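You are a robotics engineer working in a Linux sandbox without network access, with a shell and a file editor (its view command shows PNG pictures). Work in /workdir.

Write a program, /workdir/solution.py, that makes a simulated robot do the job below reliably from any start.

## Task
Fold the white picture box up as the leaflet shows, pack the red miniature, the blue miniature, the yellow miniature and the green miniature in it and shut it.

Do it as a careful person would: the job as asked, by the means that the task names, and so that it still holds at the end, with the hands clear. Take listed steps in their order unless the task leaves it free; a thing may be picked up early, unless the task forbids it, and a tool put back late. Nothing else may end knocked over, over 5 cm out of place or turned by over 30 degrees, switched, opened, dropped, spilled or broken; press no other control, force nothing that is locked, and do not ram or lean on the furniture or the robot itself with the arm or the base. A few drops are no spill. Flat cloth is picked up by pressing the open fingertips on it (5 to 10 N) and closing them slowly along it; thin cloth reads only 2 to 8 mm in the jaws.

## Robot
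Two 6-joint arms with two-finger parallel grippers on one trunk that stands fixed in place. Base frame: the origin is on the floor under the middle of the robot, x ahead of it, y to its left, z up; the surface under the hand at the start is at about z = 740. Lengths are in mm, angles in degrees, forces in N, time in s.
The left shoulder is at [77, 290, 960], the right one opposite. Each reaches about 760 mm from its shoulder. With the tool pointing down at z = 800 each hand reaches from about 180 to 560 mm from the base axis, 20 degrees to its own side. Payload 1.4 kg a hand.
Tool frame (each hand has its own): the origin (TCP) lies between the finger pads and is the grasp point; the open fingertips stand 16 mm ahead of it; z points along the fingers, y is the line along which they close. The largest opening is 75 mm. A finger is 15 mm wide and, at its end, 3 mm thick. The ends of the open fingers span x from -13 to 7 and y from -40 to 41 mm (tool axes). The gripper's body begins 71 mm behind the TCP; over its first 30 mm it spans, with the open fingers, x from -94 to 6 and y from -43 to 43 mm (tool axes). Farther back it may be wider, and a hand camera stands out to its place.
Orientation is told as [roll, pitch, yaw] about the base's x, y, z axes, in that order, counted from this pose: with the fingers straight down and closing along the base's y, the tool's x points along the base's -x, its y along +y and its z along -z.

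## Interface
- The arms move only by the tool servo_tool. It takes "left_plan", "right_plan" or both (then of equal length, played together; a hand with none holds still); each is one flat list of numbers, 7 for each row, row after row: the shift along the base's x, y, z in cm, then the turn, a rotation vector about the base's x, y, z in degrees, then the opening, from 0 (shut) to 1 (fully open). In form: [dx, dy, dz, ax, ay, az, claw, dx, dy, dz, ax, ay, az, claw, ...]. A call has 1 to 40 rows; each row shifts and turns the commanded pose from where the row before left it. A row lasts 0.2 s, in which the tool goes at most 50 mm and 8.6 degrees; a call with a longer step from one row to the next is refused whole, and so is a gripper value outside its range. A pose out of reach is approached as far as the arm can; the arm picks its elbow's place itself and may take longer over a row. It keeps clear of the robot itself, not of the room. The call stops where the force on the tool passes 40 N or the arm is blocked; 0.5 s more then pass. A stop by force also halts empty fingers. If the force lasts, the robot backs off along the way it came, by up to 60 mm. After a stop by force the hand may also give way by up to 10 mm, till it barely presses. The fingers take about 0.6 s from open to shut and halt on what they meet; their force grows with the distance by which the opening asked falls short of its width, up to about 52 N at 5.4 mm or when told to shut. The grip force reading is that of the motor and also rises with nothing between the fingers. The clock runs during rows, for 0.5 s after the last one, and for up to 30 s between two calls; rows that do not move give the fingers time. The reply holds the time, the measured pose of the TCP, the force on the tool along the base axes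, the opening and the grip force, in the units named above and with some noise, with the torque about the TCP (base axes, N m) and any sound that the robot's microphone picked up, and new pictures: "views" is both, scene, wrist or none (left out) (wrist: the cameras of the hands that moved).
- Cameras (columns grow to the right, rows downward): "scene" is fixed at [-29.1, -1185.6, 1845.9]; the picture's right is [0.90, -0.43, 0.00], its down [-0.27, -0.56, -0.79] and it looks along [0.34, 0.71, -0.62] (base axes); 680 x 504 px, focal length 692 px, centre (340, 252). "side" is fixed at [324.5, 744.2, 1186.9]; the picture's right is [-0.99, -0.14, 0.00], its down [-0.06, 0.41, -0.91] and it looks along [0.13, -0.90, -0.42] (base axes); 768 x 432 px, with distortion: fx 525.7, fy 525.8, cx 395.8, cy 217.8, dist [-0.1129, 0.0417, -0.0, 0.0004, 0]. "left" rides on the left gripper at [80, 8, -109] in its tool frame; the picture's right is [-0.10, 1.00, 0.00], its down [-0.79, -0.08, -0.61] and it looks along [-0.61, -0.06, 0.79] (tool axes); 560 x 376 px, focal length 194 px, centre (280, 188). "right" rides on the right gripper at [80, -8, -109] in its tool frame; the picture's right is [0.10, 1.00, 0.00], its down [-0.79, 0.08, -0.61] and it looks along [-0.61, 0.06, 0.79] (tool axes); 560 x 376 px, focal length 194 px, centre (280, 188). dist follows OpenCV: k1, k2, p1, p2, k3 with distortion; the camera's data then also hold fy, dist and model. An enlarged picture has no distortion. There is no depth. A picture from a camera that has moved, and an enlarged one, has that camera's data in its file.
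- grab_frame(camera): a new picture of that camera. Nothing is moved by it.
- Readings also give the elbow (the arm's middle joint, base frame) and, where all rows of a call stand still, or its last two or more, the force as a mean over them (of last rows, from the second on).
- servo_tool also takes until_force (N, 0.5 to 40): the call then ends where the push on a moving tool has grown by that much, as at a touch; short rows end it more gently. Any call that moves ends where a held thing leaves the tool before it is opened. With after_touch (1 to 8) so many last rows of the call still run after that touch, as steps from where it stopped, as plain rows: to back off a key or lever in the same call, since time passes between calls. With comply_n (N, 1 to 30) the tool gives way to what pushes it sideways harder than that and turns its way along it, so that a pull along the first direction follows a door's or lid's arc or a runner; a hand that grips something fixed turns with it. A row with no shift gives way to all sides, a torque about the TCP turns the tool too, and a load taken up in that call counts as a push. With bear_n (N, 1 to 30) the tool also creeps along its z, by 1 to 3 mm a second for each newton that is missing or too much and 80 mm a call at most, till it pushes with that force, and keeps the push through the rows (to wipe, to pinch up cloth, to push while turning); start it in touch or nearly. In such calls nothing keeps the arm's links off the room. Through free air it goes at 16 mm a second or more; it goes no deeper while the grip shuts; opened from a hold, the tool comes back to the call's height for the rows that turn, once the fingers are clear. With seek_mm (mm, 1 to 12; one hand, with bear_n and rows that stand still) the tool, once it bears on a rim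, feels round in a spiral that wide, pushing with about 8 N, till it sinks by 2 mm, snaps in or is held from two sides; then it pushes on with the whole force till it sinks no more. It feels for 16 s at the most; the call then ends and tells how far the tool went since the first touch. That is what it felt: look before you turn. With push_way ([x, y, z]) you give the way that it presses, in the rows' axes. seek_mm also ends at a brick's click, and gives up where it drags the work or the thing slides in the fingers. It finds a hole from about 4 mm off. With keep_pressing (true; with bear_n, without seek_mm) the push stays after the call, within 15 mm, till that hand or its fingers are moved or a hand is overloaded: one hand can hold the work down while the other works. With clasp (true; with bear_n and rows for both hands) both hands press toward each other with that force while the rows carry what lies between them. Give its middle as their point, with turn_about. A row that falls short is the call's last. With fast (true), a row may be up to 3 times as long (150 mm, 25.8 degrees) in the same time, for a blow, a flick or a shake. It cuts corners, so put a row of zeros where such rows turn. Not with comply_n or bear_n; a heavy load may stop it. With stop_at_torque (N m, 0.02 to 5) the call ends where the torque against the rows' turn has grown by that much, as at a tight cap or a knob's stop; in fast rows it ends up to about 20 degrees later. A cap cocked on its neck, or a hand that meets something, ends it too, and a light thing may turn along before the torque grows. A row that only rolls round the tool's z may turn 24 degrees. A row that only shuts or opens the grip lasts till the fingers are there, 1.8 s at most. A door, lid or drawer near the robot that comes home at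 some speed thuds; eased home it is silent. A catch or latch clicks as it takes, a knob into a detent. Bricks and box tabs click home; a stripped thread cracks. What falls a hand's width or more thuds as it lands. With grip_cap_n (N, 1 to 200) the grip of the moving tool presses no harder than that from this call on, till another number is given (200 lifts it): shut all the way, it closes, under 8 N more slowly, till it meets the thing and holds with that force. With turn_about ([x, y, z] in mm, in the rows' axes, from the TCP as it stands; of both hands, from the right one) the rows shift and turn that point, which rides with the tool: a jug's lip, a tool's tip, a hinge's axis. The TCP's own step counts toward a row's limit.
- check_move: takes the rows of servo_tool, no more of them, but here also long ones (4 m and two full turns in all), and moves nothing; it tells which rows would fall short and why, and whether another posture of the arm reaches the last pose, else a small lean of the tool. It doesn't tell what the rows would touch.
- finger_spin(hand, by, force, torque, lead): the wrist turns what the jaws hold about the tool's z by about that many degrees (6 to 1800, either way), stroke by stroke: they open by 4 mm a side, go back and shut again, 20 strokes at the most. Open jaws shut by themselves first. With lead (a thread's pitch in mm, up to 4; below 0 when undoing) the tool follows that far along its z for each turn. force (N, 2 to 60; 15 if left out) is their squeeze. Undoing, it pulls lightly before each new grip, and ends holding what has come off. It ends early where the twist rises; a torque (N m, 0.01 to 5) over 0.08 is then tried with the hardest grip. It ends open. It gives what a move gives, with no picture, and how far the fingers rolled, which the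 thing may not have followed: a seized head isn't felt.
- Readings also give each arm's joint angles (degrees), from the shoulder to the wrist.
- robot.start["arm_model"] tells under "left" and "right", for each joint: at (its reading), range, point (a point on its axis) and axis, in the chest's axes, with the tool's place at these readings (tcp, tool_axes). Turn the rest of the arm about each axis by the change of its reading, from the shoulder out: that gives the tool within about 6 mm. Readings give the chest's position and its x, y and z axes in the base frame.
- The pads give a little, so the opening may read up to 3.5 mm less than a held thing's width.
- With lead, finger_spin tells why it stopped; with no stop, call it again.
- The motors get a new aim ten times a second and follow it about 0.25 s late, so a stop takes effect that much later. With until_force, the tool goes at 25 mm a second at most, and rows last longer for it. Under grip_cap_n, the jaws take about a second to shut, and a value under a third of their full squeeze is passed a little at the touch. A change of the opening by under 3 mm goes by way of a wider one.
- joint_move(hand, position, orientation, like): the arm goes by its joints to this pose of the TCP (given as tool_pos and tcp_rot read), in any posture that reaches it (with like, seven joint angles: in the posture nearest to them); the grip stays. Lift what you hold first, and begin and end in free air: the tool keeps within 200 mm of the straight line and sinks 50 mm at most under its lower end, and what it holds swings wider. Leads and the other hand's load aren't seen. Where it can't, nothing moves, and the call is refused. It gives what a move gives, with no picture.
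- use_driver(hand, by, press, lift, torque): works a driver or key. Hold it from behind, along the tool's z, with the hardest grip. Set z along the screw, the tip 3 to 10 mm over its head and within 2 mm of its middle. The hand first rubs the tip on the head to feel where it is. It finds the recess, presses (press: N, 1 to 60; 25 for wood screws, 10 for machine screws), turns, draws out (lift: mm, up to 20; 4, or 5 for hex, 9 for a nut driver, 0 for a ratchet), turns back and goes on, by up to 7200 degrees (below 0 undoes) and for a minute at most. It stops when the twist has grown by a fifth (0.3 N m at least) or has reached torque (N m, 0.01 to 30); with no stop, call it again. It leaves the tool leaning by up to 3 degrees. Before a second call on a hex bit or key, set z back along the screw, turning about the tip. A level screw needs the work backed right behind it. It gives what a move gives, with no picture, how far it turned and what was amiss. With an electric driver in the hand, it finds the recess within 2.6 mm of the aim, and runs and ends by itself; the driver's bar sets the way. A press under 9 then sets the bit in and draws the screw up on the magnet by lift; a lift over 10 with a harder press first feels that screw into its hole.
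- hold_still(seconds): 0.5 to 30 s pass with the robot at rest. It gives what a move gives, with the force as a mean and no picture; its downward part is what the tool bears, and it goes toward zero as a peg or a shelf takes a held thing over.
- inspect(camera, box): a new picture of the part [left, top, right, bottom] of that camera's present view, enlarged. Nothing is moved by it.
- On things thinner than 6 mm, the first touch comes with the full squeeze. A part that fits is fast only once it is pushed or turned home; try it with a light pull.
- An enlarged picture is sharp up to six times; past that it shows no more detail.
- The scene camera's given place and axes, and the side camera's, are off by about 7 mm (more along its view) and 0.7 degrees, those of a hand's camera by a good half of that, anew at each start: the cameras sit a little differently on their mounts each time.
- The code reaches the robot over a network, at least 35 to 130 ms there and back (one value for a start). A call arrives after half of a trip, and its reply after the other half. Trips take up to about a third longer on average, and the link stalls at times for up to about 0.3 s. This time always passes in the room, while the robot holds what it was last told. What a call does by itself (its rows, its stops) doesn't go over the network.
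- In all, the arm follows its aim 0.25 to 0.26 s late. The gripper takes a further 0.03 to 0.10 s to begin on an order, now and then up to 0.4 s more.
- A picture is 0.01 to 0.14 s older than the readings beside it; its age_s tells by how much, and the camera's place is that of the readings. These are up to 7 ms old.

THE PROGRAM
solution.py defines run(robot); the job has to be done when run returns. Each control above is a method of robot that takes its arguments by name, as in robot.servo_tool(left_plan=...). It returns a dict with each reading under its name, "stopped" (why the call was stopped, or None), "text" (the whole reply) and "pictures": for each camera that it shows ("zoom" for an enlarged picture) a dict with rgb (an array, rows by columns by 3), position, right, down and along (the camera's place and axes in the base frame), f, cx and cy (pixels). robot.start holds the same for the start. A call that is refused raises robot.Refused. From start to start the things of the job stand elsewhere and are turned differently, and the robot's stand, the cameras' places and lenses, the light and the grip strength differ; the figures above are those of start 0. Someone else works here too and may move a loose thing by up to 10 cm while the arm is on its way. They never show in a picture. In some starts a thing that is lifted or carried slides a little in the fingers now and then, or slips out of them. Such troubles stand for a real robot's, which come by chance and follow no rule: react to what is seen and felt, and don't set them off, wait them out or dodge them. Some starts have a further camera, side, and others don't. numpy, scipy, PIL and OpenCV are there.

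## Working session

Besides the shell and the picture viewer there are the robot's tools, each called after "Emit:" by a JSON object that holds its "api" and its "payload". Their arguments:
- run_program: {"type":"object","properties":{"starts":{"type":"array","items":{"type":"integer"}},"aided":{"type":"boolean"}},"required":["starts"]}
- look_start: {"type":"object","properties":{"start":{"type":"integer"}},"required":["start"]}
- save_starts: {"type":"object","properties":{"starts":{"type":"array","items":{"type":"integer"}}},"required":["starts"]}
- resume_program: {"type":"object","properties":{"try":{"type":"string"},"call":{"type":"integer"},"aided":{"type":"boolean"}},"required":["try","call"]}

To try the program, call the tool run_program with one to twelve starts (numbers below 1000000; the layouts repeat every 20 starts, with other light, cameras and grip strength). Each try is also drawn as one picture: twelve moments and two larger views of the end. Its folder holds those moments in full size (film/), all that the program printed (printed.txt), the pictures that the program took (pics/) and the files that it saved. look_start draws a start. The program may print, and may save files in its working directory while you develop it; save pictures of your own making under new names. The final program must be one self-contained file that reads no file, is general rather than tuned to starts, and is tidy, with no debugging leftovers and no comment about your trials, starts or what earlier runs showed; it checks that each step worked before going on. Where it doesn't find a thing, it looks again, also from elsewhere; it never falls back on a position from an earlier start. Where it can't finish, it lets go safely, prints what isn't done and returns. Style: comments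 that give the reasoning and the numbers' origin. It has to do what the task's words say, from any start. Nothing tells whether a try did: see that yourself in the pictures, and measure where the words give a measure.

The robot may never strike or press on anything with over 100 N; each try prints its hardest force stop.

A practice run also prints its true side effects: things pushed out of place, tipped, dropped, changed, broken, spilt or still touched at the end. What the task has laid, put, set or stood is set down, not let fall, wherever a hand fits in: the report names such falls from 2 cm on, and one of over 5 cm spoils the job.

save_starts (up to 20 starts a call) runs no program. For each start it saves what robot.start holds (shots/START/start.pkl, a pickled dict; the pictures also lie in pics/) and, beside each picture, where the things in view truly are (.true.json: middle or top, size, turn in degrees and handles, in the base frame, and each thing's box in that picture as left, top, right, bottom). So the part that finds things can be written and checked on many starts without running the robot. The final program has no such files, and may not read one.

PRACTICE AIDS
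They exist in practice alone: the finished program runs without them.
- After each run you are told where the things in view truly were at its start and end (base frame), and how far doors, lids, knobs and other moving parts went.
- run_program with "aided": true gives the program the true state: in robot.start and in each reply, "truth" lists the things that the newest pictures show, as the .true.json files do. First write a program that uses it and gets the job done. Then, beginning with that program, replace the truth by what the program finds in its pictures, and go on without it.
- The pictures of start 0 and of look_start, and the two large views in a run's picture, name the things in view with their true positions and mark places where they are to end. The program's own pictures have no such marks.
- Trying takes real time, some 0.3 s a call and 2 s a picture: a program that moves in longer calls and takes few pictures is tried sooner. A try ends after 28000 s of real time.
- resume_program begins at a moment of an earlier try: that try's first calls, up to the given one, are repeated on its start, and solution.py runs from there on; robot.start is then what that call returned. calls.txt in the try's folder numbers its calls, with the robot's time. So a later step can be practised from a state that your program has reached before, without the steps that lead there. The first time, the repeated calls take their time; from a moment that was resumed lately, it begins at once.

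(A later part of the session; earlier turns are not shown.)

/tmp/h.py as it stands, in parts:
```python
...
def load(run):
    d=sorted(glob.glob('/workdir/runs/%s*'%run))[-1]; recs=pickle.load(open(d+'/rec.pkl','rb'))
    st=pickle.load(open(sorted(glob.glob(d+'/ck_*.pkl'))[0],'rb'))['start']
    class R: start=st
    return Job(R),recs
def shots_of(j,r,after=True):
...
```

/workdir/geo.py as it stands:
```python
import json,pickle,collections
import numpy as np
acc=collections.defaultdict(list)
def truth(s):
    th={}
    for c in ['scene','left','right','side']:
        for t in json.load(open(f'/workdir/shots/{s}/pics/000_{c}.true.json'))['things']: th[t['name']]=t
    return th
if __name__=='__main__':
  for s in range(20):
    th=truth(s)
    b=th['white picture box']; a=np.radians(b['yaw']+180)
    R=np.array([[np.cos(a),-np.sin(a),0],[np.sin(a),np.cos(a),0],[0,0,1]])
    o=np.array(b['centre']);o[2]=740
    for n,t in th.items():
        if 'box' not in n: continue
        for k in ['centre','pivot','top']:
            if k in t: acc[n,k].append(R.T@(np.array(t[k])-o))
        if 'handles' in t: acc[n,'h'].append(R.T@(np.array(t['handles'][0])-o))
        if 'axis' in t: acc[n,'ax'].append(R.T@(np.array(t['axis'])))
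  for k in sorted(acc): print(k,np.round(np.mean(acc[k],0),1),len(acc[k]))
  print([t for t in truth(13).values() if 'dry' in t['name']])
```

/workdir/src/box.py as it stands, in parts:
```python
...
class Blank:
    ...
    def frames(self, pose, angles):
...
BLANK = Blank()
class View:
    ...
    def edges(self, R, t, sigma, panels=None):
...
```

```bash
cd /workdir; cat /tmp/h.py /tmp/ed.py; ls runs | tail -8; cat dry.py | head -60; ./lg 21 | head -90
```

```text
import pickle,sys,os,numpy as np,runpy
os.makedirs('/tmp/dry',exist_ok=True); os.chdir('/tmp/dry')
src=''.join(open('/workdir/src/%s.py'%n).read() for n in('arm','box','eye','find','job'))
exec(src)
np.set_printoptions(precision=1,suppress=True,linewidth=160)
class Rb:
    def __init__(s,n=4): s.start=pickle.load(open('/workdir/shots/%d/start.pkl'%n,'rb'))
def job(x=345,y=0,n=4):
    j=Job(Rb(n)); j.box[:]=x,y,740,0; return j
def cq(a): return a.chain.solve(*a.command,a.q)
def cloud(R,t,names=None):
    P=[];N=[]
    for i,n in enumerate(BLANK.names):
        if names and n not in names: continue
        o=BLANK.outline[i]; lo,hi=o.min(0),o.max(0)
        g=np.array([(x,y) for x in np.linspace(lo[0]+.1,hi[0]-.1,int((hi[0]-lo[0])/4)+2) for y in np.linspace(lo[1]+.1,hi[1]-.1,int((hi[1]-lo[1])/4)+2)])
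        g=g[BLANK.covers(i,g)]; P.append(np.c_[g,np.full(len(g),1.4)]@R[i].T+t[i]); N+=[n]*len(g)
    return np.vstack(P),np.array(N)
def near(balls,P,N,skip=()):
    d=np.linalg.norm(balls[:,None,:3]-P,axis=2)-balls[:,3:]
    d[list(skip)]=999
    i,k=np.unravel_index(d.argmin(),d.shape); return '%.0f(b%d,%s)'%(d[i,k],i,N[k])
def angs(**k): return np.array([k.get(n.replace('+','P').replace('-','M'),k.get(n.rstrip('+-'),0)) for n in BLANK.names],float)
import glob
def load(run):
    d=sorted(glob.glob('/workdir/runs/%s*'%run))[-1]; recs=pickle.load(open(d+'/rec.pkl','rb'))
    st=pickle.load(open(sorted(glob.glob(d+'/ck_*.pkl'))[0],'rb'))['start']
    class R: start=st
    return Job(R),recs
def shots_of(j,r,after=True):
    e=j.eye; e.x[:],e.P[:]=r['before'][:2]
    for a,q in zip((j.left,j.right),r['before'][2]): e.seen_at[a]=q
    if after: e.x[:]=r['x']
    out=[]
    for rgb,free,name,q,slip,f,c in r['shots']:
        a=getattr(j,name); a.slip=slip; v=View(dict(rgb=rgb,position=[0,0,0],right=[1,0,0],down=[0,1,0],along=[0,0,1],f=f,cx=c[0]+.5,cy=c[1]+.5)); v.free=free; e.aim(v,a,q); out.append((v,a,q))
    return out

def sub(path,pairs):
    path='/workdir/src/'+path; s=open(path).read()
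    for a,b in pairs:
        assert s.count(a)==1,(path,s.count(a),a[:70])
        s=s.replace(a,b)
    open(path,'w').write(s)
def between(path,a,b,new):
    path='/workdir/src/'+path; s=open(path).read(); i=s.index(a); k=s.index(b,i) if b else len(s)
    open(path,'w').write(s[:i]+new+s[k:])
068_start4
069_start4
070_start4
071_start4
072_start4
074_start21
074_start22
074_start23
"""offline reach check: python3 dry.py START  (a robot that just follows its rows)"""
import pickle,sys,runpy,os,io,contextlib,numpy as np
from scipy.spatial.transform import Rotation as Rot
st=pickle.load(open(f'/workdir/shots/{sys.argv[1]}/start.pkl','rb'))
import geo; st["truth"]=list(geo.truth(int(sys.argv[1])).values())
os.makedirs('/tmp/dry',exist_ok=True); os.chdir('/tmp/dry')
m=runpy.run_path('/workdir/solution.py')
D=np.diag([-1.,1,-1])
class Fake:
    class Refused(Exception): pass
    def __init__(s):
        s.start=st; s.r=dict(st); s.r['pictures']=dict(st['pictures'],zoom=st['pictures']['scene']); s.r['text']=''
        s.ch={h:m['Chain'](st['arm_model'][h],np.array([0,0,960.])) for h in('left','right')}
    def servo_tool(s,**k):
        r=dict(s.r)
        for h in('left','right'):
            if h+'_plan' not in k: continue
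            p=np.array(r[h+'_tool_pos']);R=Rot.from_euler('xyz',r[h+'_tcp_rot'],degrees=True).as_matrix()@D
            q=np.array(r[h+'_joint angles'])[[0,1,3,4,5,6]]
            for row in np.reshape(k[h+'_plan'],(-1,7)):
                p=p+row[:3]*10; R=m['turn'](row[3:6])@R; q=s.ch[h].solve(p,R,q)
            r[h+'_tool_pos']=p.tolist(); r[h+'_tcp_rot']=Rot.from_matrix(R@D).as_euler('xyz',degrees=True).tolist(); r[h+'_joint angles']=np.insert(q,2,0).tolist(); r[h+'_opening']=row[6]*75+3*(row[6]<.6); r[h+'_grasp_force']=15*(row[6]<.55)
        s.r=r; return r
    def __getattr__(s,n): return lambda **k:s.r
with contextlib.redirect_stdout(io.StringIO()): m['run'](Fake())
print('dry ok')
== locate #0 07:06:53 t=0
== calibrate #0 07:06:54 t=0
v001 #3 lr 0.97 (304 64 19) off(5 2 1) 
== find_board #9 07:07:13 t=11
 g(2 -2 0) g(3 -1 -1) y(2 -3 -1) y(1 0 0) b(2 -0 -1) b(2 1 1) r(0 1 0) r(1 2 1)== fold_far_side #13 07:07:23 t=17
 F(-1 1 24) F(-2 -1 25) r51/g5 r49/g2 r47/g3 r46/g6 r45/g7 r44/g9 l38/g0 l36/g1 l35/g3 l35/g10 l34/g14 r38/g4 r38/g11 r38/g11 r36/g15v014 #52 l 0.96 (344 7 1) 
 F(1 2 23) F(-1 -0 25) r51/g4 r50/g3 r49/g5 r47/g6 r46/g7 r45/g9 l37/g1 l37/g11 l37/g18 r38/g10 r38/g9 r37/g9 r37/g9 r37/g23 side+=18 o36.4 g14 e (-6 5 -5) F (6 -0 21)
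v017 #82 l 0.95 (339 8 1) side+=10 
 F(-3 1 24) F(1 1 25) l37/g2 l37/g10 l37/g17 r38/g5 r38/g10 r37/g12 r37/g12 r37/g22 side+=22 o35.7 g13 e (-5 3 -4) F (3 1 23)
 side+=61 o32.5 g12 e (-4 -1 1) F (0 1 15)
v020 #107 l 0.87 (337 7 1) side+=33 
 side+=138 o2.4 g46 e (-6 -0 0) F (-0 -1 16)
v022 #123 l 0.93 (333 7 1) side+=82 
== fold_near_side #123 07:13:47 t=196
 side-=19 side+=77 o2.1 g59 e (0 -2 -1) F (7 -2 -2)
 side-=40 side+=71 o2.1 g59 e (2 -2 -0) F (8 -3 -2)
 side-=50 side+=68 o2.1 g59 e (4 -1 1) F (5 -4 -1)
v027 zoom side
v028 #147 l 0.82 (359 5 -1) side-=24 
 F(-4 -1 25) l35/g11 l34/g16 side-=37 o33.9 g12 e (2 -1 -1) F (-6 2 17)
 F(-3 -1 24) l35/g13 side-=34 o33.2 g17 e (2 1 -1) F (-6 2 16)
 F(-7 1 23) l35/g11 l34/g27 side-=39 o32.9 g7 e (3 1 -1) F (-6 2 15)
v034 #185 l 0.78 (363 3 -1) side-=34 
 side-=134 o2.1 g45 e (16 -3 1) F (-3 1 12)
v036 #201 l 0.77 (365 5 -1) off(-2 7 0) side-=80 ERR side-+12
== fold_ears #201 07:18:23 t=332
v037 #204 r 0.91 (373 2 -1) off(6 4 0) ERR side-+12
 ear+=137 o0.0 g45 e (-0 6 -2) F (-5 4 2)
 ear+=140 o0.0 g45 e (-1 1 -2) F (-3 3 0)
 ear+=142 o0.0 g45 e (-1 -1 -1) F (-5 3 0)
 ear+=144 o0.0 g46 e (1 -2 1) F (-4 3 0)
v039 #218 l 0.90 (376 3 -1) ear+=86 
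 ear+=146 o0.0 g46 e (-4 3 -3) F (-2 2 -0)
 ear+=148 o0.0 g45 e (-2 2 -2) F (-4 3 1)
 ear+=149 o0.0 g45 e (-2 2 -2) F (-2 2 -0)
 ear+=154 o0.0 g45 e (-0 -1 0) F (-2 2 0)
v041 #231 l 0.90 (376 3 -1) ear+=92 
v042 #233 l 0.81 (377 1 -1) ERR side-+11
 ear-=152 o0.0 g45 e (-4 2 -3) F (4 -1 -0)
 ear-=149 o0.0 g45 e (-2 1 -1) F (2 0 -1)
 ear-=148 o0.0 g45 e (0 -0 -0) F (3 -1 -1)
 ear-=149 o0.0 g45 e (-0 -1 -0) F (3 -0 -1)
v043 #244 l 0.82 (373 2 -1) off(6 4 0) ear-=88 
 ear-=158 o0.0 g46 e (1 1 -1) F (4 -1 -2)
 ear-=159 o0.0 g46 e (0 -0 0) F (3 -1 -2)
 ear-=160 o0.0 g45 e (-0 -1 0) F (3 -1 -1)
 ear-=160 o0.0 g45 e (-1 -1 0) F (3 -2 -1)
v045 #257 l 0.79 (376 2 -1) ear-=96 
v046 #261 l 0.91 (376 2 -1) side-=76 side+=76 ERR side-+13
 heel+=137 o0.0 g46 e (-2 -6 -1) F (-8 -6 2)
 heel+=140 o0.0 g45 e (-2 -2 -1) F (-3 -2 -0)
 heel+=142 o0.0 g45 e (-1 -1 -0) F (-5 -4 0)
 heel+=146 o0.0 g45 e (0 2 -0) F (-1 -1 2)
v048 #275 r 0.93 (378 3 -1) heel+=87 
v049 #277 r 0.86 (369 1 1) off(2 3 2) ERR side-+10
 heel-=155 o0.0 g45 e (-0 0 -0) F (3 1 0)
 heel-=155 o0.0 g45 e (-1 0 -0) F (3 -0 1)
 heel-=155 o0.0 g45 e (-1 0 -0) F (2 -0 0)
 heel-=155 o0.0 g45 e (-1 0 -0) F (1 -0 1)
v050 #288 r 0.86 (370 1 0) heel-=93 ERR side-+9
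== roll_front #289 07:22:35 t=511
v052 #293 lr 0.88 (376 5 -1) off(9 7 0) 
v053 #298 r 0.92 (375 4 -1) front=7 
 front=84 top=6 inner=5 ear+=92 ear-=96 side+=78 side-=92 o0.0 g38 e (-3 -1 -1) F (5 3 -2)
 front=91 top=50 inner=12 ear+=100 ear-=96 side+=78 side-=92 o0.0 g38 e (-2 -3 -1) F (-3 5 7)
 front=91 top=51 inner=12 ear+=100 ear-=96 side+=78 side-=92 o0.0 g38 e (-2 -1 1) F (-5 4 8)
 front=91 top=52 inner=14 ear+=101 ear-=96 side+=78 side-=92 o16.1 g0 e (-2 -0 0) F (2 -2 7)
 front=91 top=53 inner=15 ear+=101 ear-=96 side+=79 side-=92 o31.8 g0 e (-2 -1 -0) F (5 -3 5)
 front=91 top=64 inner=51 ear+=97 ear-=96 side+=85 side-=92 o29.7 g0 e (-2 2 -2) F (-1 1 12)
 front=90 top=75 inner=53 ear+=95 ear-=95 side+=87 side-=87 o29.7 g0 e (-2 2 -7) F (0 -1 9)
 front=90 top=70 inner=108 ear+=90 ear-=90 side+=88 side-=88 o12.6 g2 e (0 -0 -0) F (-2 0 0)
 front=90 top=75 inner=105 ear+=90 ear-=90 side+=88 side-=88 o8.8 g30 e (2 -1 -10) F (-3 2 7)
v055 #340 lr 0.86 (379 6 -1) top=74 inner=104 front=90 ear-=90 side-=88 side+=88 
== seat #340 07:24:37 t=588
 >> 343 heard: click, click
 front=91 top=89 inner=90 side+=89 o0.0 g45 e (-6 0 -6) F (-0 0 28)
== raise_lid #345 07:24:53 t=601
v057 #348 l 0.83 (380 6 -1) top=89 inner=90 
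 back=2? lid=98 flap=1 top=89 o0.0 g40 e (-1 -2 -1) F (-3 -3 -0)
v063 #365 rl 0.60 (361 23 -0) 
TROUBLE #365 Trouble('the lid does not stay up') ['raise_lid']
v065 #371 lr 0.59 (364 23 0) lid=52 back=12 ERR lid-48 back+21
v066 #374 l 0.62 (361 24 -0) 
v068 #378 rl 0.55 (362 22 0) ERR lid-48
 back=12? lid=103 flap=1 top=87 o0.0 g45 e (-3 -1 0) F (-4 -3 0)
v070 #387 rl 0.61 (363 21 0) 
TROUBLE #387 Trouble('the lid does not stay up') ['raise_lid']
v072 #393 lr 0.35/0.81 (364 22 0) lid=56 ERR lid-8
== fold_near_wing #393 07:27:38 t=709
v073 #396 l 0.84 (362 22 -0) ERR inner-5
```

```bash
cd /workdir; cat > /tmp/t1.py <<'E'
exec(open('/tmp/h.py').read())
for run in ('074_start21','074_start22','074_start23'):
    j,recs=load(run); good=[];bad=[]
    for r in recs:
        sh=shots_of(j,r); e=j.eye
        for i,n in enumerate(BLANK.names):
            if i and e.angles[i]>10 and n in r['truth']:
                pan=np.arange(15)==i
                R,t=e.frames(); tr=np.hstack([v.edges(R,t,1.7,pan)[4] for v,_,_ in sh])
                s=((tr>.4).sum()+10)/(len(tr)+18); err=e.angles[i]-r['truth'][n]
                (bad if abs(err)>6 else good).append((n,round(s,2),len(tr),int(err)))
    print(run,'good low:',sorted(good,key=lambda g:g[1])[:8],len(good)); print('   bad:',bad[:22])
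E
python3 /tmp/t1.py
```

```text
074_start21 good low: [('side-', np.float64(0.19), 44, -1), ('heel+', np.float64(0.25), 22, 0), ('inner', np.float64(0.28), 64, -5), ('inner', np.float64(0.28), 49, 0), ('inner', np.float64(0.29), 17, -3), ('ear+', np.float64(0.3), 26, 4), ('heel+', np.float64(0.31), 31, 0), ('heel-', np.float64(0.33), 27, 0)] 472
   bad: [('side-', np.float64(0.87), 50, 12), ('side-', np.float64(0.56), 0, 11), ('side-', np.float64(0.23), 30, 11), ('side-', np.float64(0.62), 3, 12), ('side-', np.float64(0.5), 32, 10), ('side-', np.float64(0.62), 29, 9), ('back', np.float64(0.57), 17, 21), ('lid', np.float64(0.58), 6, -7), ('inner', np.float64(0.67), 27, -6), ('inner', np.float64(0.39), 38, -6), ('flap', np.float64(0.75), 53, -6), ('flap', np.float64(0.86), 53, -8), ('flap', np.float64(0.84), 32, -6), ('flap', np.float64(0.56), 0, -6), ('flap', np.float64(0.56), 0, -6), ('flap', np.float64(0.56), 0, -6), ('inner', np.float64(0.53), 35, 6), ('inner', np.float64(0.63), 33, 6), ('inner', np.float64(0.88), 46, 7)]
074_start22 good low: [('heel-', np.float64(0.16), 49, 1), ('heel+', np.float64(0.17), 46, 0), ('heel+', np.float64(0.2), 31, -1), ('heel+', np.float64(0.22), 33, 0), ('heel-', np.float64(0.26), 25, 0), ('heel+', np.float64(0.29), 31, 0), ('heel-', np.float64(0.3), 46, 0), ('ear+', np.float64(0.3), 58, 1)] 152
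   bad: [('front', np.float64(0.36), 18, -39), ('top', np.float64(0.66), 44, 25), ('inner', np.float64(0.6), 82, 85), ('side-', np.float64(0.7), 109, 9), ('front', np.float64(0.36), 26, -39), ('top', np.float64(0.6), 24, 24), ('inner', np.float64(0.29), 37, 85), ('side-', np.float64(0.56), 0, 9), ('front', np.float64(0.69), 33, -41), ('top', np.float64(0.73), 30, 26), ('inner', np.float64(0.71), 65, 86), ('side-', np.float64(0.63), 126, 9), ('top', np.float64(0.43), 10, 27), ('inner', np.float64(0.33), 18, 86), ('front', np.float64(0.25), 45, -36), ('top', np.float64(0.54), 49, 22), ('inner', np.float64(0.59), 79, 84), ('side-', np.float64(0.74), 117, 8), ('front', np.float64(0.28), 28, -38), ('top', np.float64(0.52), 24, 24), ('inner', np.float64(0.53), 39, 84), ('side-', np.float64(0.56), 0, 8)]
074_start23 good low: [('heel+', np.float64(0.18), 59, 3), ('heel+', np.float64(0.18), 54, 3), ('heel+', np.float64(0.19), 62, 0), ('heel+', np.float64(0.19), 62, 1), ('heel+', np.float64(0.19), 62, 2), ('heel-', np.float64(0.22), 32, 0), ('heel+', np.float64(0.24), 31, 0), ('heel+', np.float64(0.24), 31, 0)] 126
   bad: [('front', np.float64(0.5), 83, 44), ('top', np.float64(0.48), 59, 26), ('inner', np.float64(0.4), 39, 100), ('side-', np.float64(0.78), 105, 7), ('front', np.float64(0.58), 47, 42), ('top', np.float64(0.29), 27, 27), ('inner', np.float64(0.56), 0, 100), ('side-', np.float64(0.66), 50, 7), ('front', np.float64(0.72), 28, 41), ('top', np.float64(0.8), 27, 36), ('inner', np.float64(0.46), 32, 88), ('side-', np.float64(0.56), 0, 7), ('front', np.float64(0.58), 44, 42), ('top', np.float64(0.8), 31, 36), ('inner', np.float64(0.33), 21, 88), ('side-', np.float64(0.56), 0, 7), ('front', np.float64(0.32), 51, 41), ('top', np.float64(0.63), 33, 35), ('inner', np.float64(0.56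), 0, 87), ('side-', np.float64(0.76), 40, 11), ('front', np.float64(0.48), 42, 43), ('top', np.float64(0.78), 32, 36)]
```

```bash
cd /workdir; for s in 22 23; do ./lg $s "== roll_front" "TROUBLE" | head -22; done
```

```text
== roll_front #578 07:30:38 t=933
v093 #587 r 0.85 (360 -1 1) off(-11 -8 -2) front=5 
 front=88 top=6 inner=4 ear+=89 ear-=89 side+=81 side-=92 o0.0 g33 e (-6 -2 -0) F (3 4 -3)
 front=91 top=54 inner=11 ear+=98 ear-=90 side+=81 side-=92 o0.0 g33 e (-5 -1 -3) F (-8 8 5)
 front=91 top=63 inner=11 ear+=101 ear-=90 side+=82 side-=92 o0.0 g32 e (-4 -0 -3) F (-9 7 5)
 front=91 top=66 inner=10 ear+=100 ear-=90 side+=83 side-=92 o16.0 g0 e (1 -3 -3) F (2 -2 4)
 front=90 top=67 inner=11 ear+=100 ear-=90 side+=83 side-=92 o32.2 g0 e (6 -6 -3) F (3 -5 2)
 front=87 top=75 inner=30 ear+=92 ear-=90 side+=86 side-=92 o30.7 g3 e (6 -0 0) F (2 -3 13)
 front=84 top=78 inner=30 ear+=89 ear-=89 side+=86 side-=86 o30.7 g3 e (5 2 -0) F (2 -3 14)
 front=91 top=88 inner=19 ear+=94 ear-=95 side+=89 side-=89 o11.2 g10 e (5 -1 22) F (2 -1 18)
 front=91 top=94 inner=15 ear+=94 ear-=94 side+=90 side-=90 o8.0 g6 e (6 -2 24) F (-1 2 24)
v095 #629 lr 0.50 (352 -15 2) off(-19 19 -2) inner=14 top=55 side-=82 front=52 side+=85 ERR inner+85 top+25 side-+10 front-40
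TROUBLE #629 Trouble('the front stands at 13 degrees') ['roll_front', 'check']
== roll_front #262 07:21:55 t=475
v048 #271 r 0.92 (363 -0 -1) front=5 
 front=81 top=7 inner=6 ear+=92 ear-=90 side+=78 side-=92 o0.0 g40 e (-2 -1 0) F (5 4 -3)
 front=91 top=12 inner=8 ear+=92 ear-=90 side+=78 side-=92 o0.0 g40 e (1 10 3) F (-4 8 7)
 front=91 top=14 inner=8 ear+=92 ear-=90 side+=78 side-=92 o0.0 g40 e (1 11 4) F (-2 10 8)
 front=91 top=27 inner=10 ear+=94 ear-=90 side+=78 side-=92 o15.5 g0 e (-0 7 2) F (3 1 9)
 front=91 top=41 inner=10 ear+=97 ear-=90 side+=78 side-=92 o31.1 g0 e (-1 4 -1) F (3 1 8)
 front=91 top=59 inner=12 ear+=101 ear-=90 side+=80 side-=92 o30.0 g0 e (-1 6 8) F (2 0 15)
 front=91 top=73 inner=10 ear+=103 ear-=104 side+=85 side-=91 o30.0 g0 e (-2 4 5) F (1 2 14)
 front=91 top=94 inner=6 ear+=103 ear-=104 side+=92 side-=92 o13.3 g24 e (-0 -10 20) F (2 -0 16)
 front=91 top=85 inner=1 ear+=100 ear-=100 side+=88 side-=88 o5.9 g0 e (0 -8 24) F (-1 4 23)
v050 #313 lr 0.58 (357 -22 -2) off(-0 44 1) top=54 side-=82 front=53 side+=82 ERR inner+100 top+27 side-+8 front+45
== seat #313 07:23:42 t=548
 >> 314 left hand OOR: row 12 (row 12: the arm would meet the other arm; short by 3.0 mm and 6.0 degrees)
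v051 #316 l 0.39/0.40/0.15 (357 -22 -1) ERR inner+100 top+27 side-+8 front+43
 >> 317 left hand OOR: row 1 (row 1: the arm would meet the other arm; short by 5.0 mm and 8.0 degrees)
 front=53 top=54 inner=1 side+=82 o0.0 g40 e (-6 14 21) F (-2 3 1)
 >> 319 left hand OOR: row 9 (row 9: the arm would meet the other arm; short by 7.0 mm and 0.0 degrees)
== raise_lid #319 07:24:00 t=561
v052 #322 l 0.68 (360 -25 -2) ERR inner+89 top+36 front+42 side-+7
TROUBLE #323 Trouble('the front wall is not in the fingers') ['raise_lid', 'hold_at', 'take_front']
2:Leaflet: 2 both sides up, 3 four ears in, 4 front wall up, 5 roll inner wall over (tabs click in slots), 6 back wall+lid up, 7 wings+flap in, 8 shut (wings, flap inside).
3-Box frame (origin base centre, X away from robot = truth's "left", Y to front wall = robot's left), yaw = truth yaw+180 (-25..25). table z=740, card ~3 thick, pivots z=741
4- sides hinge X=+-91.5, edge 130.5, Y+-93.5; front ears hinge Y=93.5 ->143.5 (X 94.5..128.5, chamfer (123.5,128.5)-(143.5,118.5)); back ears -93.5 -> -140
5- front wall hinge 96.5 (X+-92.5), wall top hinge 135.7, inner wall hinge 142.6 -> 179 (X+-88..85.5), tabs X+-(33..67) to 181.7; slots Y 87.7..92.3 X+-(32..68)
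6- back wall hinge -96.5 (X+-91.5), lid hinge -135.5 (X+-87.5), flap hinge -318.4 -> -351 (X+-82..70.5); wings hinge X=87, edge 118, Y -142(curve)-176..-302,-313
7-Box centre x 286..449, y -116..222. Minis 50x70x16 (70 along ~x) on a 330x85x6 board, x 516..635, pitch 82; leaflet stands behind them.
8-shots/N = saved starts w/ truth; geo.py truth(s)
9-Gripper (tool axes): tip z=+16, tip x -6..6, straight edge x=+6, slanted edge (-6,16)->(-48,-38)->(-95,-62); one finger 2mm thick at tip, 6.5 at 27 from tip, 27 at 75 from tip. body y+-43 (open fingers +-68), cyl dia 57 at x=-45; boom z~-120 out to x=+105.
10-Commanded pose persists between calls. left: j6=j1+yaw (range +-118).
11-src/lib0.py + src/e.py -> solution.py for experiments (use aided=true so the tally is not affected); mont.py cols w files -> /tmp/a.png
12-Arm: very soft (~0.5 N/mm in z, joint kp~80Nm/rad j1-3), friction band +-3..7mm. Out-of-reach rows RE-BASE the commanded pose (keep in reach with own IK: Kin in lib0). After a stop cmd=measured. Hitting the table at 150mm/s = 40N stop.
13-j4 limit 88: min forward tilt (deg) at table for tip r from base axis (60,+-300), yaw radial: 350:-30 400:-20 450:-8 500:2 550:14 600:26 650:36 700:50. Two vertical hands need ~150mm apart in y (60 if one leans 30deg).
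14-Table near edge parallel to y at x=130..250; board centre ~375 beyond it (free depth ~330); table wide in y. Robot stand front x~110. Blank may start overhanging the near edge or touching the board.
--
```

```bash
cd /workdir; W=170 ./lg 22 "== fold_far" "== fold_ears" | sed 's/F([-0-9 ]*)//g' | head -75; W=170 ./lg 23 "== fold_far" "== fold_ears" | sed 's/F([-0-9 ]*)//g'
```

```text
 y(9 -6 -2) y(10 -4 -2) g(15 -4 -5) g(11 0 0) r(1 -7 -3) r(-0 -7 1) b(6 -6 0) b(5 -6 -4)== fold_far_side #13 07:07:16 t=17
   r51/g4 r50/g4 r48/g3 r47/g5 r46/g6 r45/g9 l39/g1 l37/g1 l36/g0 l35/g8 l35/g8 l32/g5 l30/g1 l28/g1 l26/g1v014 #50 l 0.96 (345 8 3) 
   r51/g4 r49/g3 r48/g3 r47/g6 r46/g10 l37/g1 l36/g8 l36/g8 l35/g10 l35/g12 l35/g12 l30/g1 l28/g1 l26/g1v017 #74 l 0.97 (346 7 4) 
   r51/g4 r50/g2 r48/g4 r47/g6 r46/g7 r45/g9 l37/g1 l36/g3 l36/g9 l36/g15 r38/g2 r37/g9 r37/g14v020 #99 l 0.97 (345 6 4) 
   r51/g4 r49/g3 r47/g3 r46/g5 r45/g8 r44/g7 r44/g6 r43/g10 l38/g1 l36/g1 l36/g7 l36/g14 r38/g6 r38/g10 r34/g13v027 #137 l 0.97 (337 -1 0) 
   r51/g4 r49/g3 r48/g4 r46/g5 r45/g6 r45/g8 r44/g9 l38/g1 l37/g6 l37/g11 l37/g15 r39/g3 r38/g10 r38/g13 side+=18 o36.2 g13 e (-3 5 -5) F (3 -2 19)
 side+=56 o33.1 g9 e (-1 0 -1) F (2 -0 12)
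v030 #172 l 0.94 (335 -2 1) side+=28 
  l35/g4 l35/g9 l35/g8 l35/g18 side+=17 o33.3 g12 e (2 -1 -2) F (1 -2 14)
 side+=57 o29.8 g15 e (1 -2 2) F (-1 0 15)
  l33/g4 l33/g10 l33/g15 side+=16 o31.4 g9 e (3 1 -1) F (4 -2 11)
  l35/g1 l34/g6 l34/g10 l34/g15 side+=16 o33.8 g13 e (2 2 -2) F (2 -2 15)
  l34/g1 l33/g4 l33/g9 l33/g15 side+=15 o32.0 g10 e (3 -0 -2) F (3 -2 14)
v038 #238 l 0.94 (333 -0 1) side+=24 
  l35/g0 l33/g1 l32/g6 l32/g8 l29/g3 l27/g1 l25/g0 l23/g0 l20/g1v040 #255 l 0.94 (333 -0 1) 
TROUBLE #255 Trouble('the side+ does not stay up') ['fold_far_side', 'crease']
  >> 264 row 1L: HL
  l35/g0 l33/g0 l32/g4 l31/g10 l29/g3 l27/g0 l25/g1 l23/g0 l21/g0v046 #284 l 0.95 (333 0 0) 
  l35/g1 l34/g8 l34/g9 l34/g15 side+=16 o33.8 g13 e (1 1 -3) F (3 -1 15)
  l35/g1 l34/g3 l33/g8 l33/g14 side+=15 o32.6 g12 e (3 2 -2) F (4 -2 14)
  l35/g1 l35/g8 l35/g15 side+=17 o34.4 g14 e (1 1 -3) F (3 -4 15)
 side+=56 o31.8 g14 e (0 -2 2) F (0 0 14)
v052 #334 l 0.92 (333 0 1) side+=30 
  l34/g5 l34/g10 l34/g14 side+=16 o32.2 g10 e (2 -0 -1) F (4 -3 11)
v054 #349 l 0.94 (332 1 1) side+=25 
  l35/g1 l33/g3 l33/g7 l32/g14v056 #360 l 0.95 (332 2 1) 
  l35/g0 l33/g1 l32/g8 l32/g14v058 #371 l 0.95 (332 2 1) 
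  l36/g0 l35/g1 l33/g3 l33/g10 l32/g13v060 #383 l 0.95 (332 1 1) 
  l36/g0 l35/g6 l35/g10 l35/g15 side+=18 o34.7 g14 e (1 3 -3) F (2 -2 16)
 side+=58 o31.5 g14 e (0 -1 2) F (1 0 14)
v062 #403 l 0.93 (333 3 1) side+=31 
TROUBLE #403 Trouble('the side+ does not stay up') ['fold_far_side', 'crease']
  l34/g6 l34/g14 side+=35 o33.9 g14 e (-0 1 -3) F (3 -1 14)
 side+=76 o32.0 g8 e (-2 -1 0) F (-2 0 14)
v066 #425 l 0.88 (333 3 1) side+=41 
 >> 434 row 3L: the force on the tool passed its limit at 40 N (the readings are from after the stop)
 side+=142 o2.1 g51 e (-1 -2 5) F (-1 0 15)
v068 #441 l 0.93 (339 3 -1) side+=85 
== fold_near_side #441 07:24:52 t=662
 side-=19 side+=80 o2.1 g50 e (0 -2 0) F (8 -0 -3)
 side-=38 side+=74 o2.1 g50 e (3 -1 0) F (8 -2 -2)
 side-=43 side+=72 o2.1 g51 e (5 -0 4) F (5 -1 -1)
v073 zoom side
v074 #465 l 0.94 (359 3 -0) side-=22 
  l36/g9 l36/g9 l34/g21 side-=33 o34.2 g6 e (3 2 -2) F (-7 1 17)
v076 #481 l 0.87 (359 4 0) side-=30 
  l33/g11 l33/g10 l32/g24 side-=44 o31.4 g10 e (3 2 -1) F (-4 1 13)
 side-=89 o27.0 g4 e (-0 -0 0) F (1 0 -0)
v078 #500 l 0.86 (364 4 1) side-=48 
 side-=138 o2.1 g51 e (9 -1 4) F (0 0 14)
v080 #516 l 0.86 (365 1 1) side-=82 
== fold_ears #516 07:27:54 t=799
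 g(-3 6 4) g(-4 6 5) r(2 4 0) r(1 6 2) y(-2 6 3) y(-4 7 4) b(0 6 -1) b(-0 7 5)== fold_far_side #13 07:07:23 t=17
   r50/g0 r47/g0 r44/g0 r41/g0 r38/g0 r36/g0 r33/g0 r31/g0 r29/g1v014 #45 l 0.97 (332 2 0) 
   r51/g3 r50/g3 r48/g4 r47/g7 r47/g7 r46/g9 l39/g1 l39/g8 l38/g15 r37/g1 r37/g4 r36/g13 side+=18 o37.7 g12 e (-8 1 -7) F (5 -1 20)
 side+=58 o34.4 g6 e (-5 -1 -2) F (-4 3 17)
v017 #78 l 0.93 (330 1 0) side+=30 
  l34/g10 l34/g10 l34/g19 side+=19 o32.6 g12 e (-0 -3 -2) F (4 -2 12)
 side+=60 o30.0 g19 e (-3 -2 3) F (-4 2 16)
 side+=138 o2.2 g52 e (-4 -5 -1) F (1 -2 16)
v021 #113 l 0.93 (330 -6 1) side+=82 
== fold_near_side #113 07:13:18 t=186
 side-=19 side+=78 o1.9 g52 e (1 -3 1) F (4 -2 -3)
 side-=40 side+=72 o1.9 g53 e (4 -2 -1) F (8 -2 -2)
 side-=45 side+=71 o1.9 g52 e (6 -2 4) F (6 -1 -1)
v026 zoom side
v027 #137 l 0.88 (359 3 -0) side-=23 
  l37/g12 l37/g16 side-=33 o34.8 g10 e (2 1 -2) F (-5 2 17)
  l35/g0 l35/g10 l35/g10 l35/g21 side-=28 o34.4 g19 e (-1 3 -2) F (-6 3 17)
 side-=68 o33.3 g13 e (1 1 0) F (-6 3 12)
v031 #171 l 0.83 (359 4 -0) side-=37 
 side-=138 o2.2 g50 e (11 -5 5) F (-1 1 14)
v033 #187 l 0.89 (360 1 -1) side-=82 
== fold_ears #187 07:17:50 t=320
```

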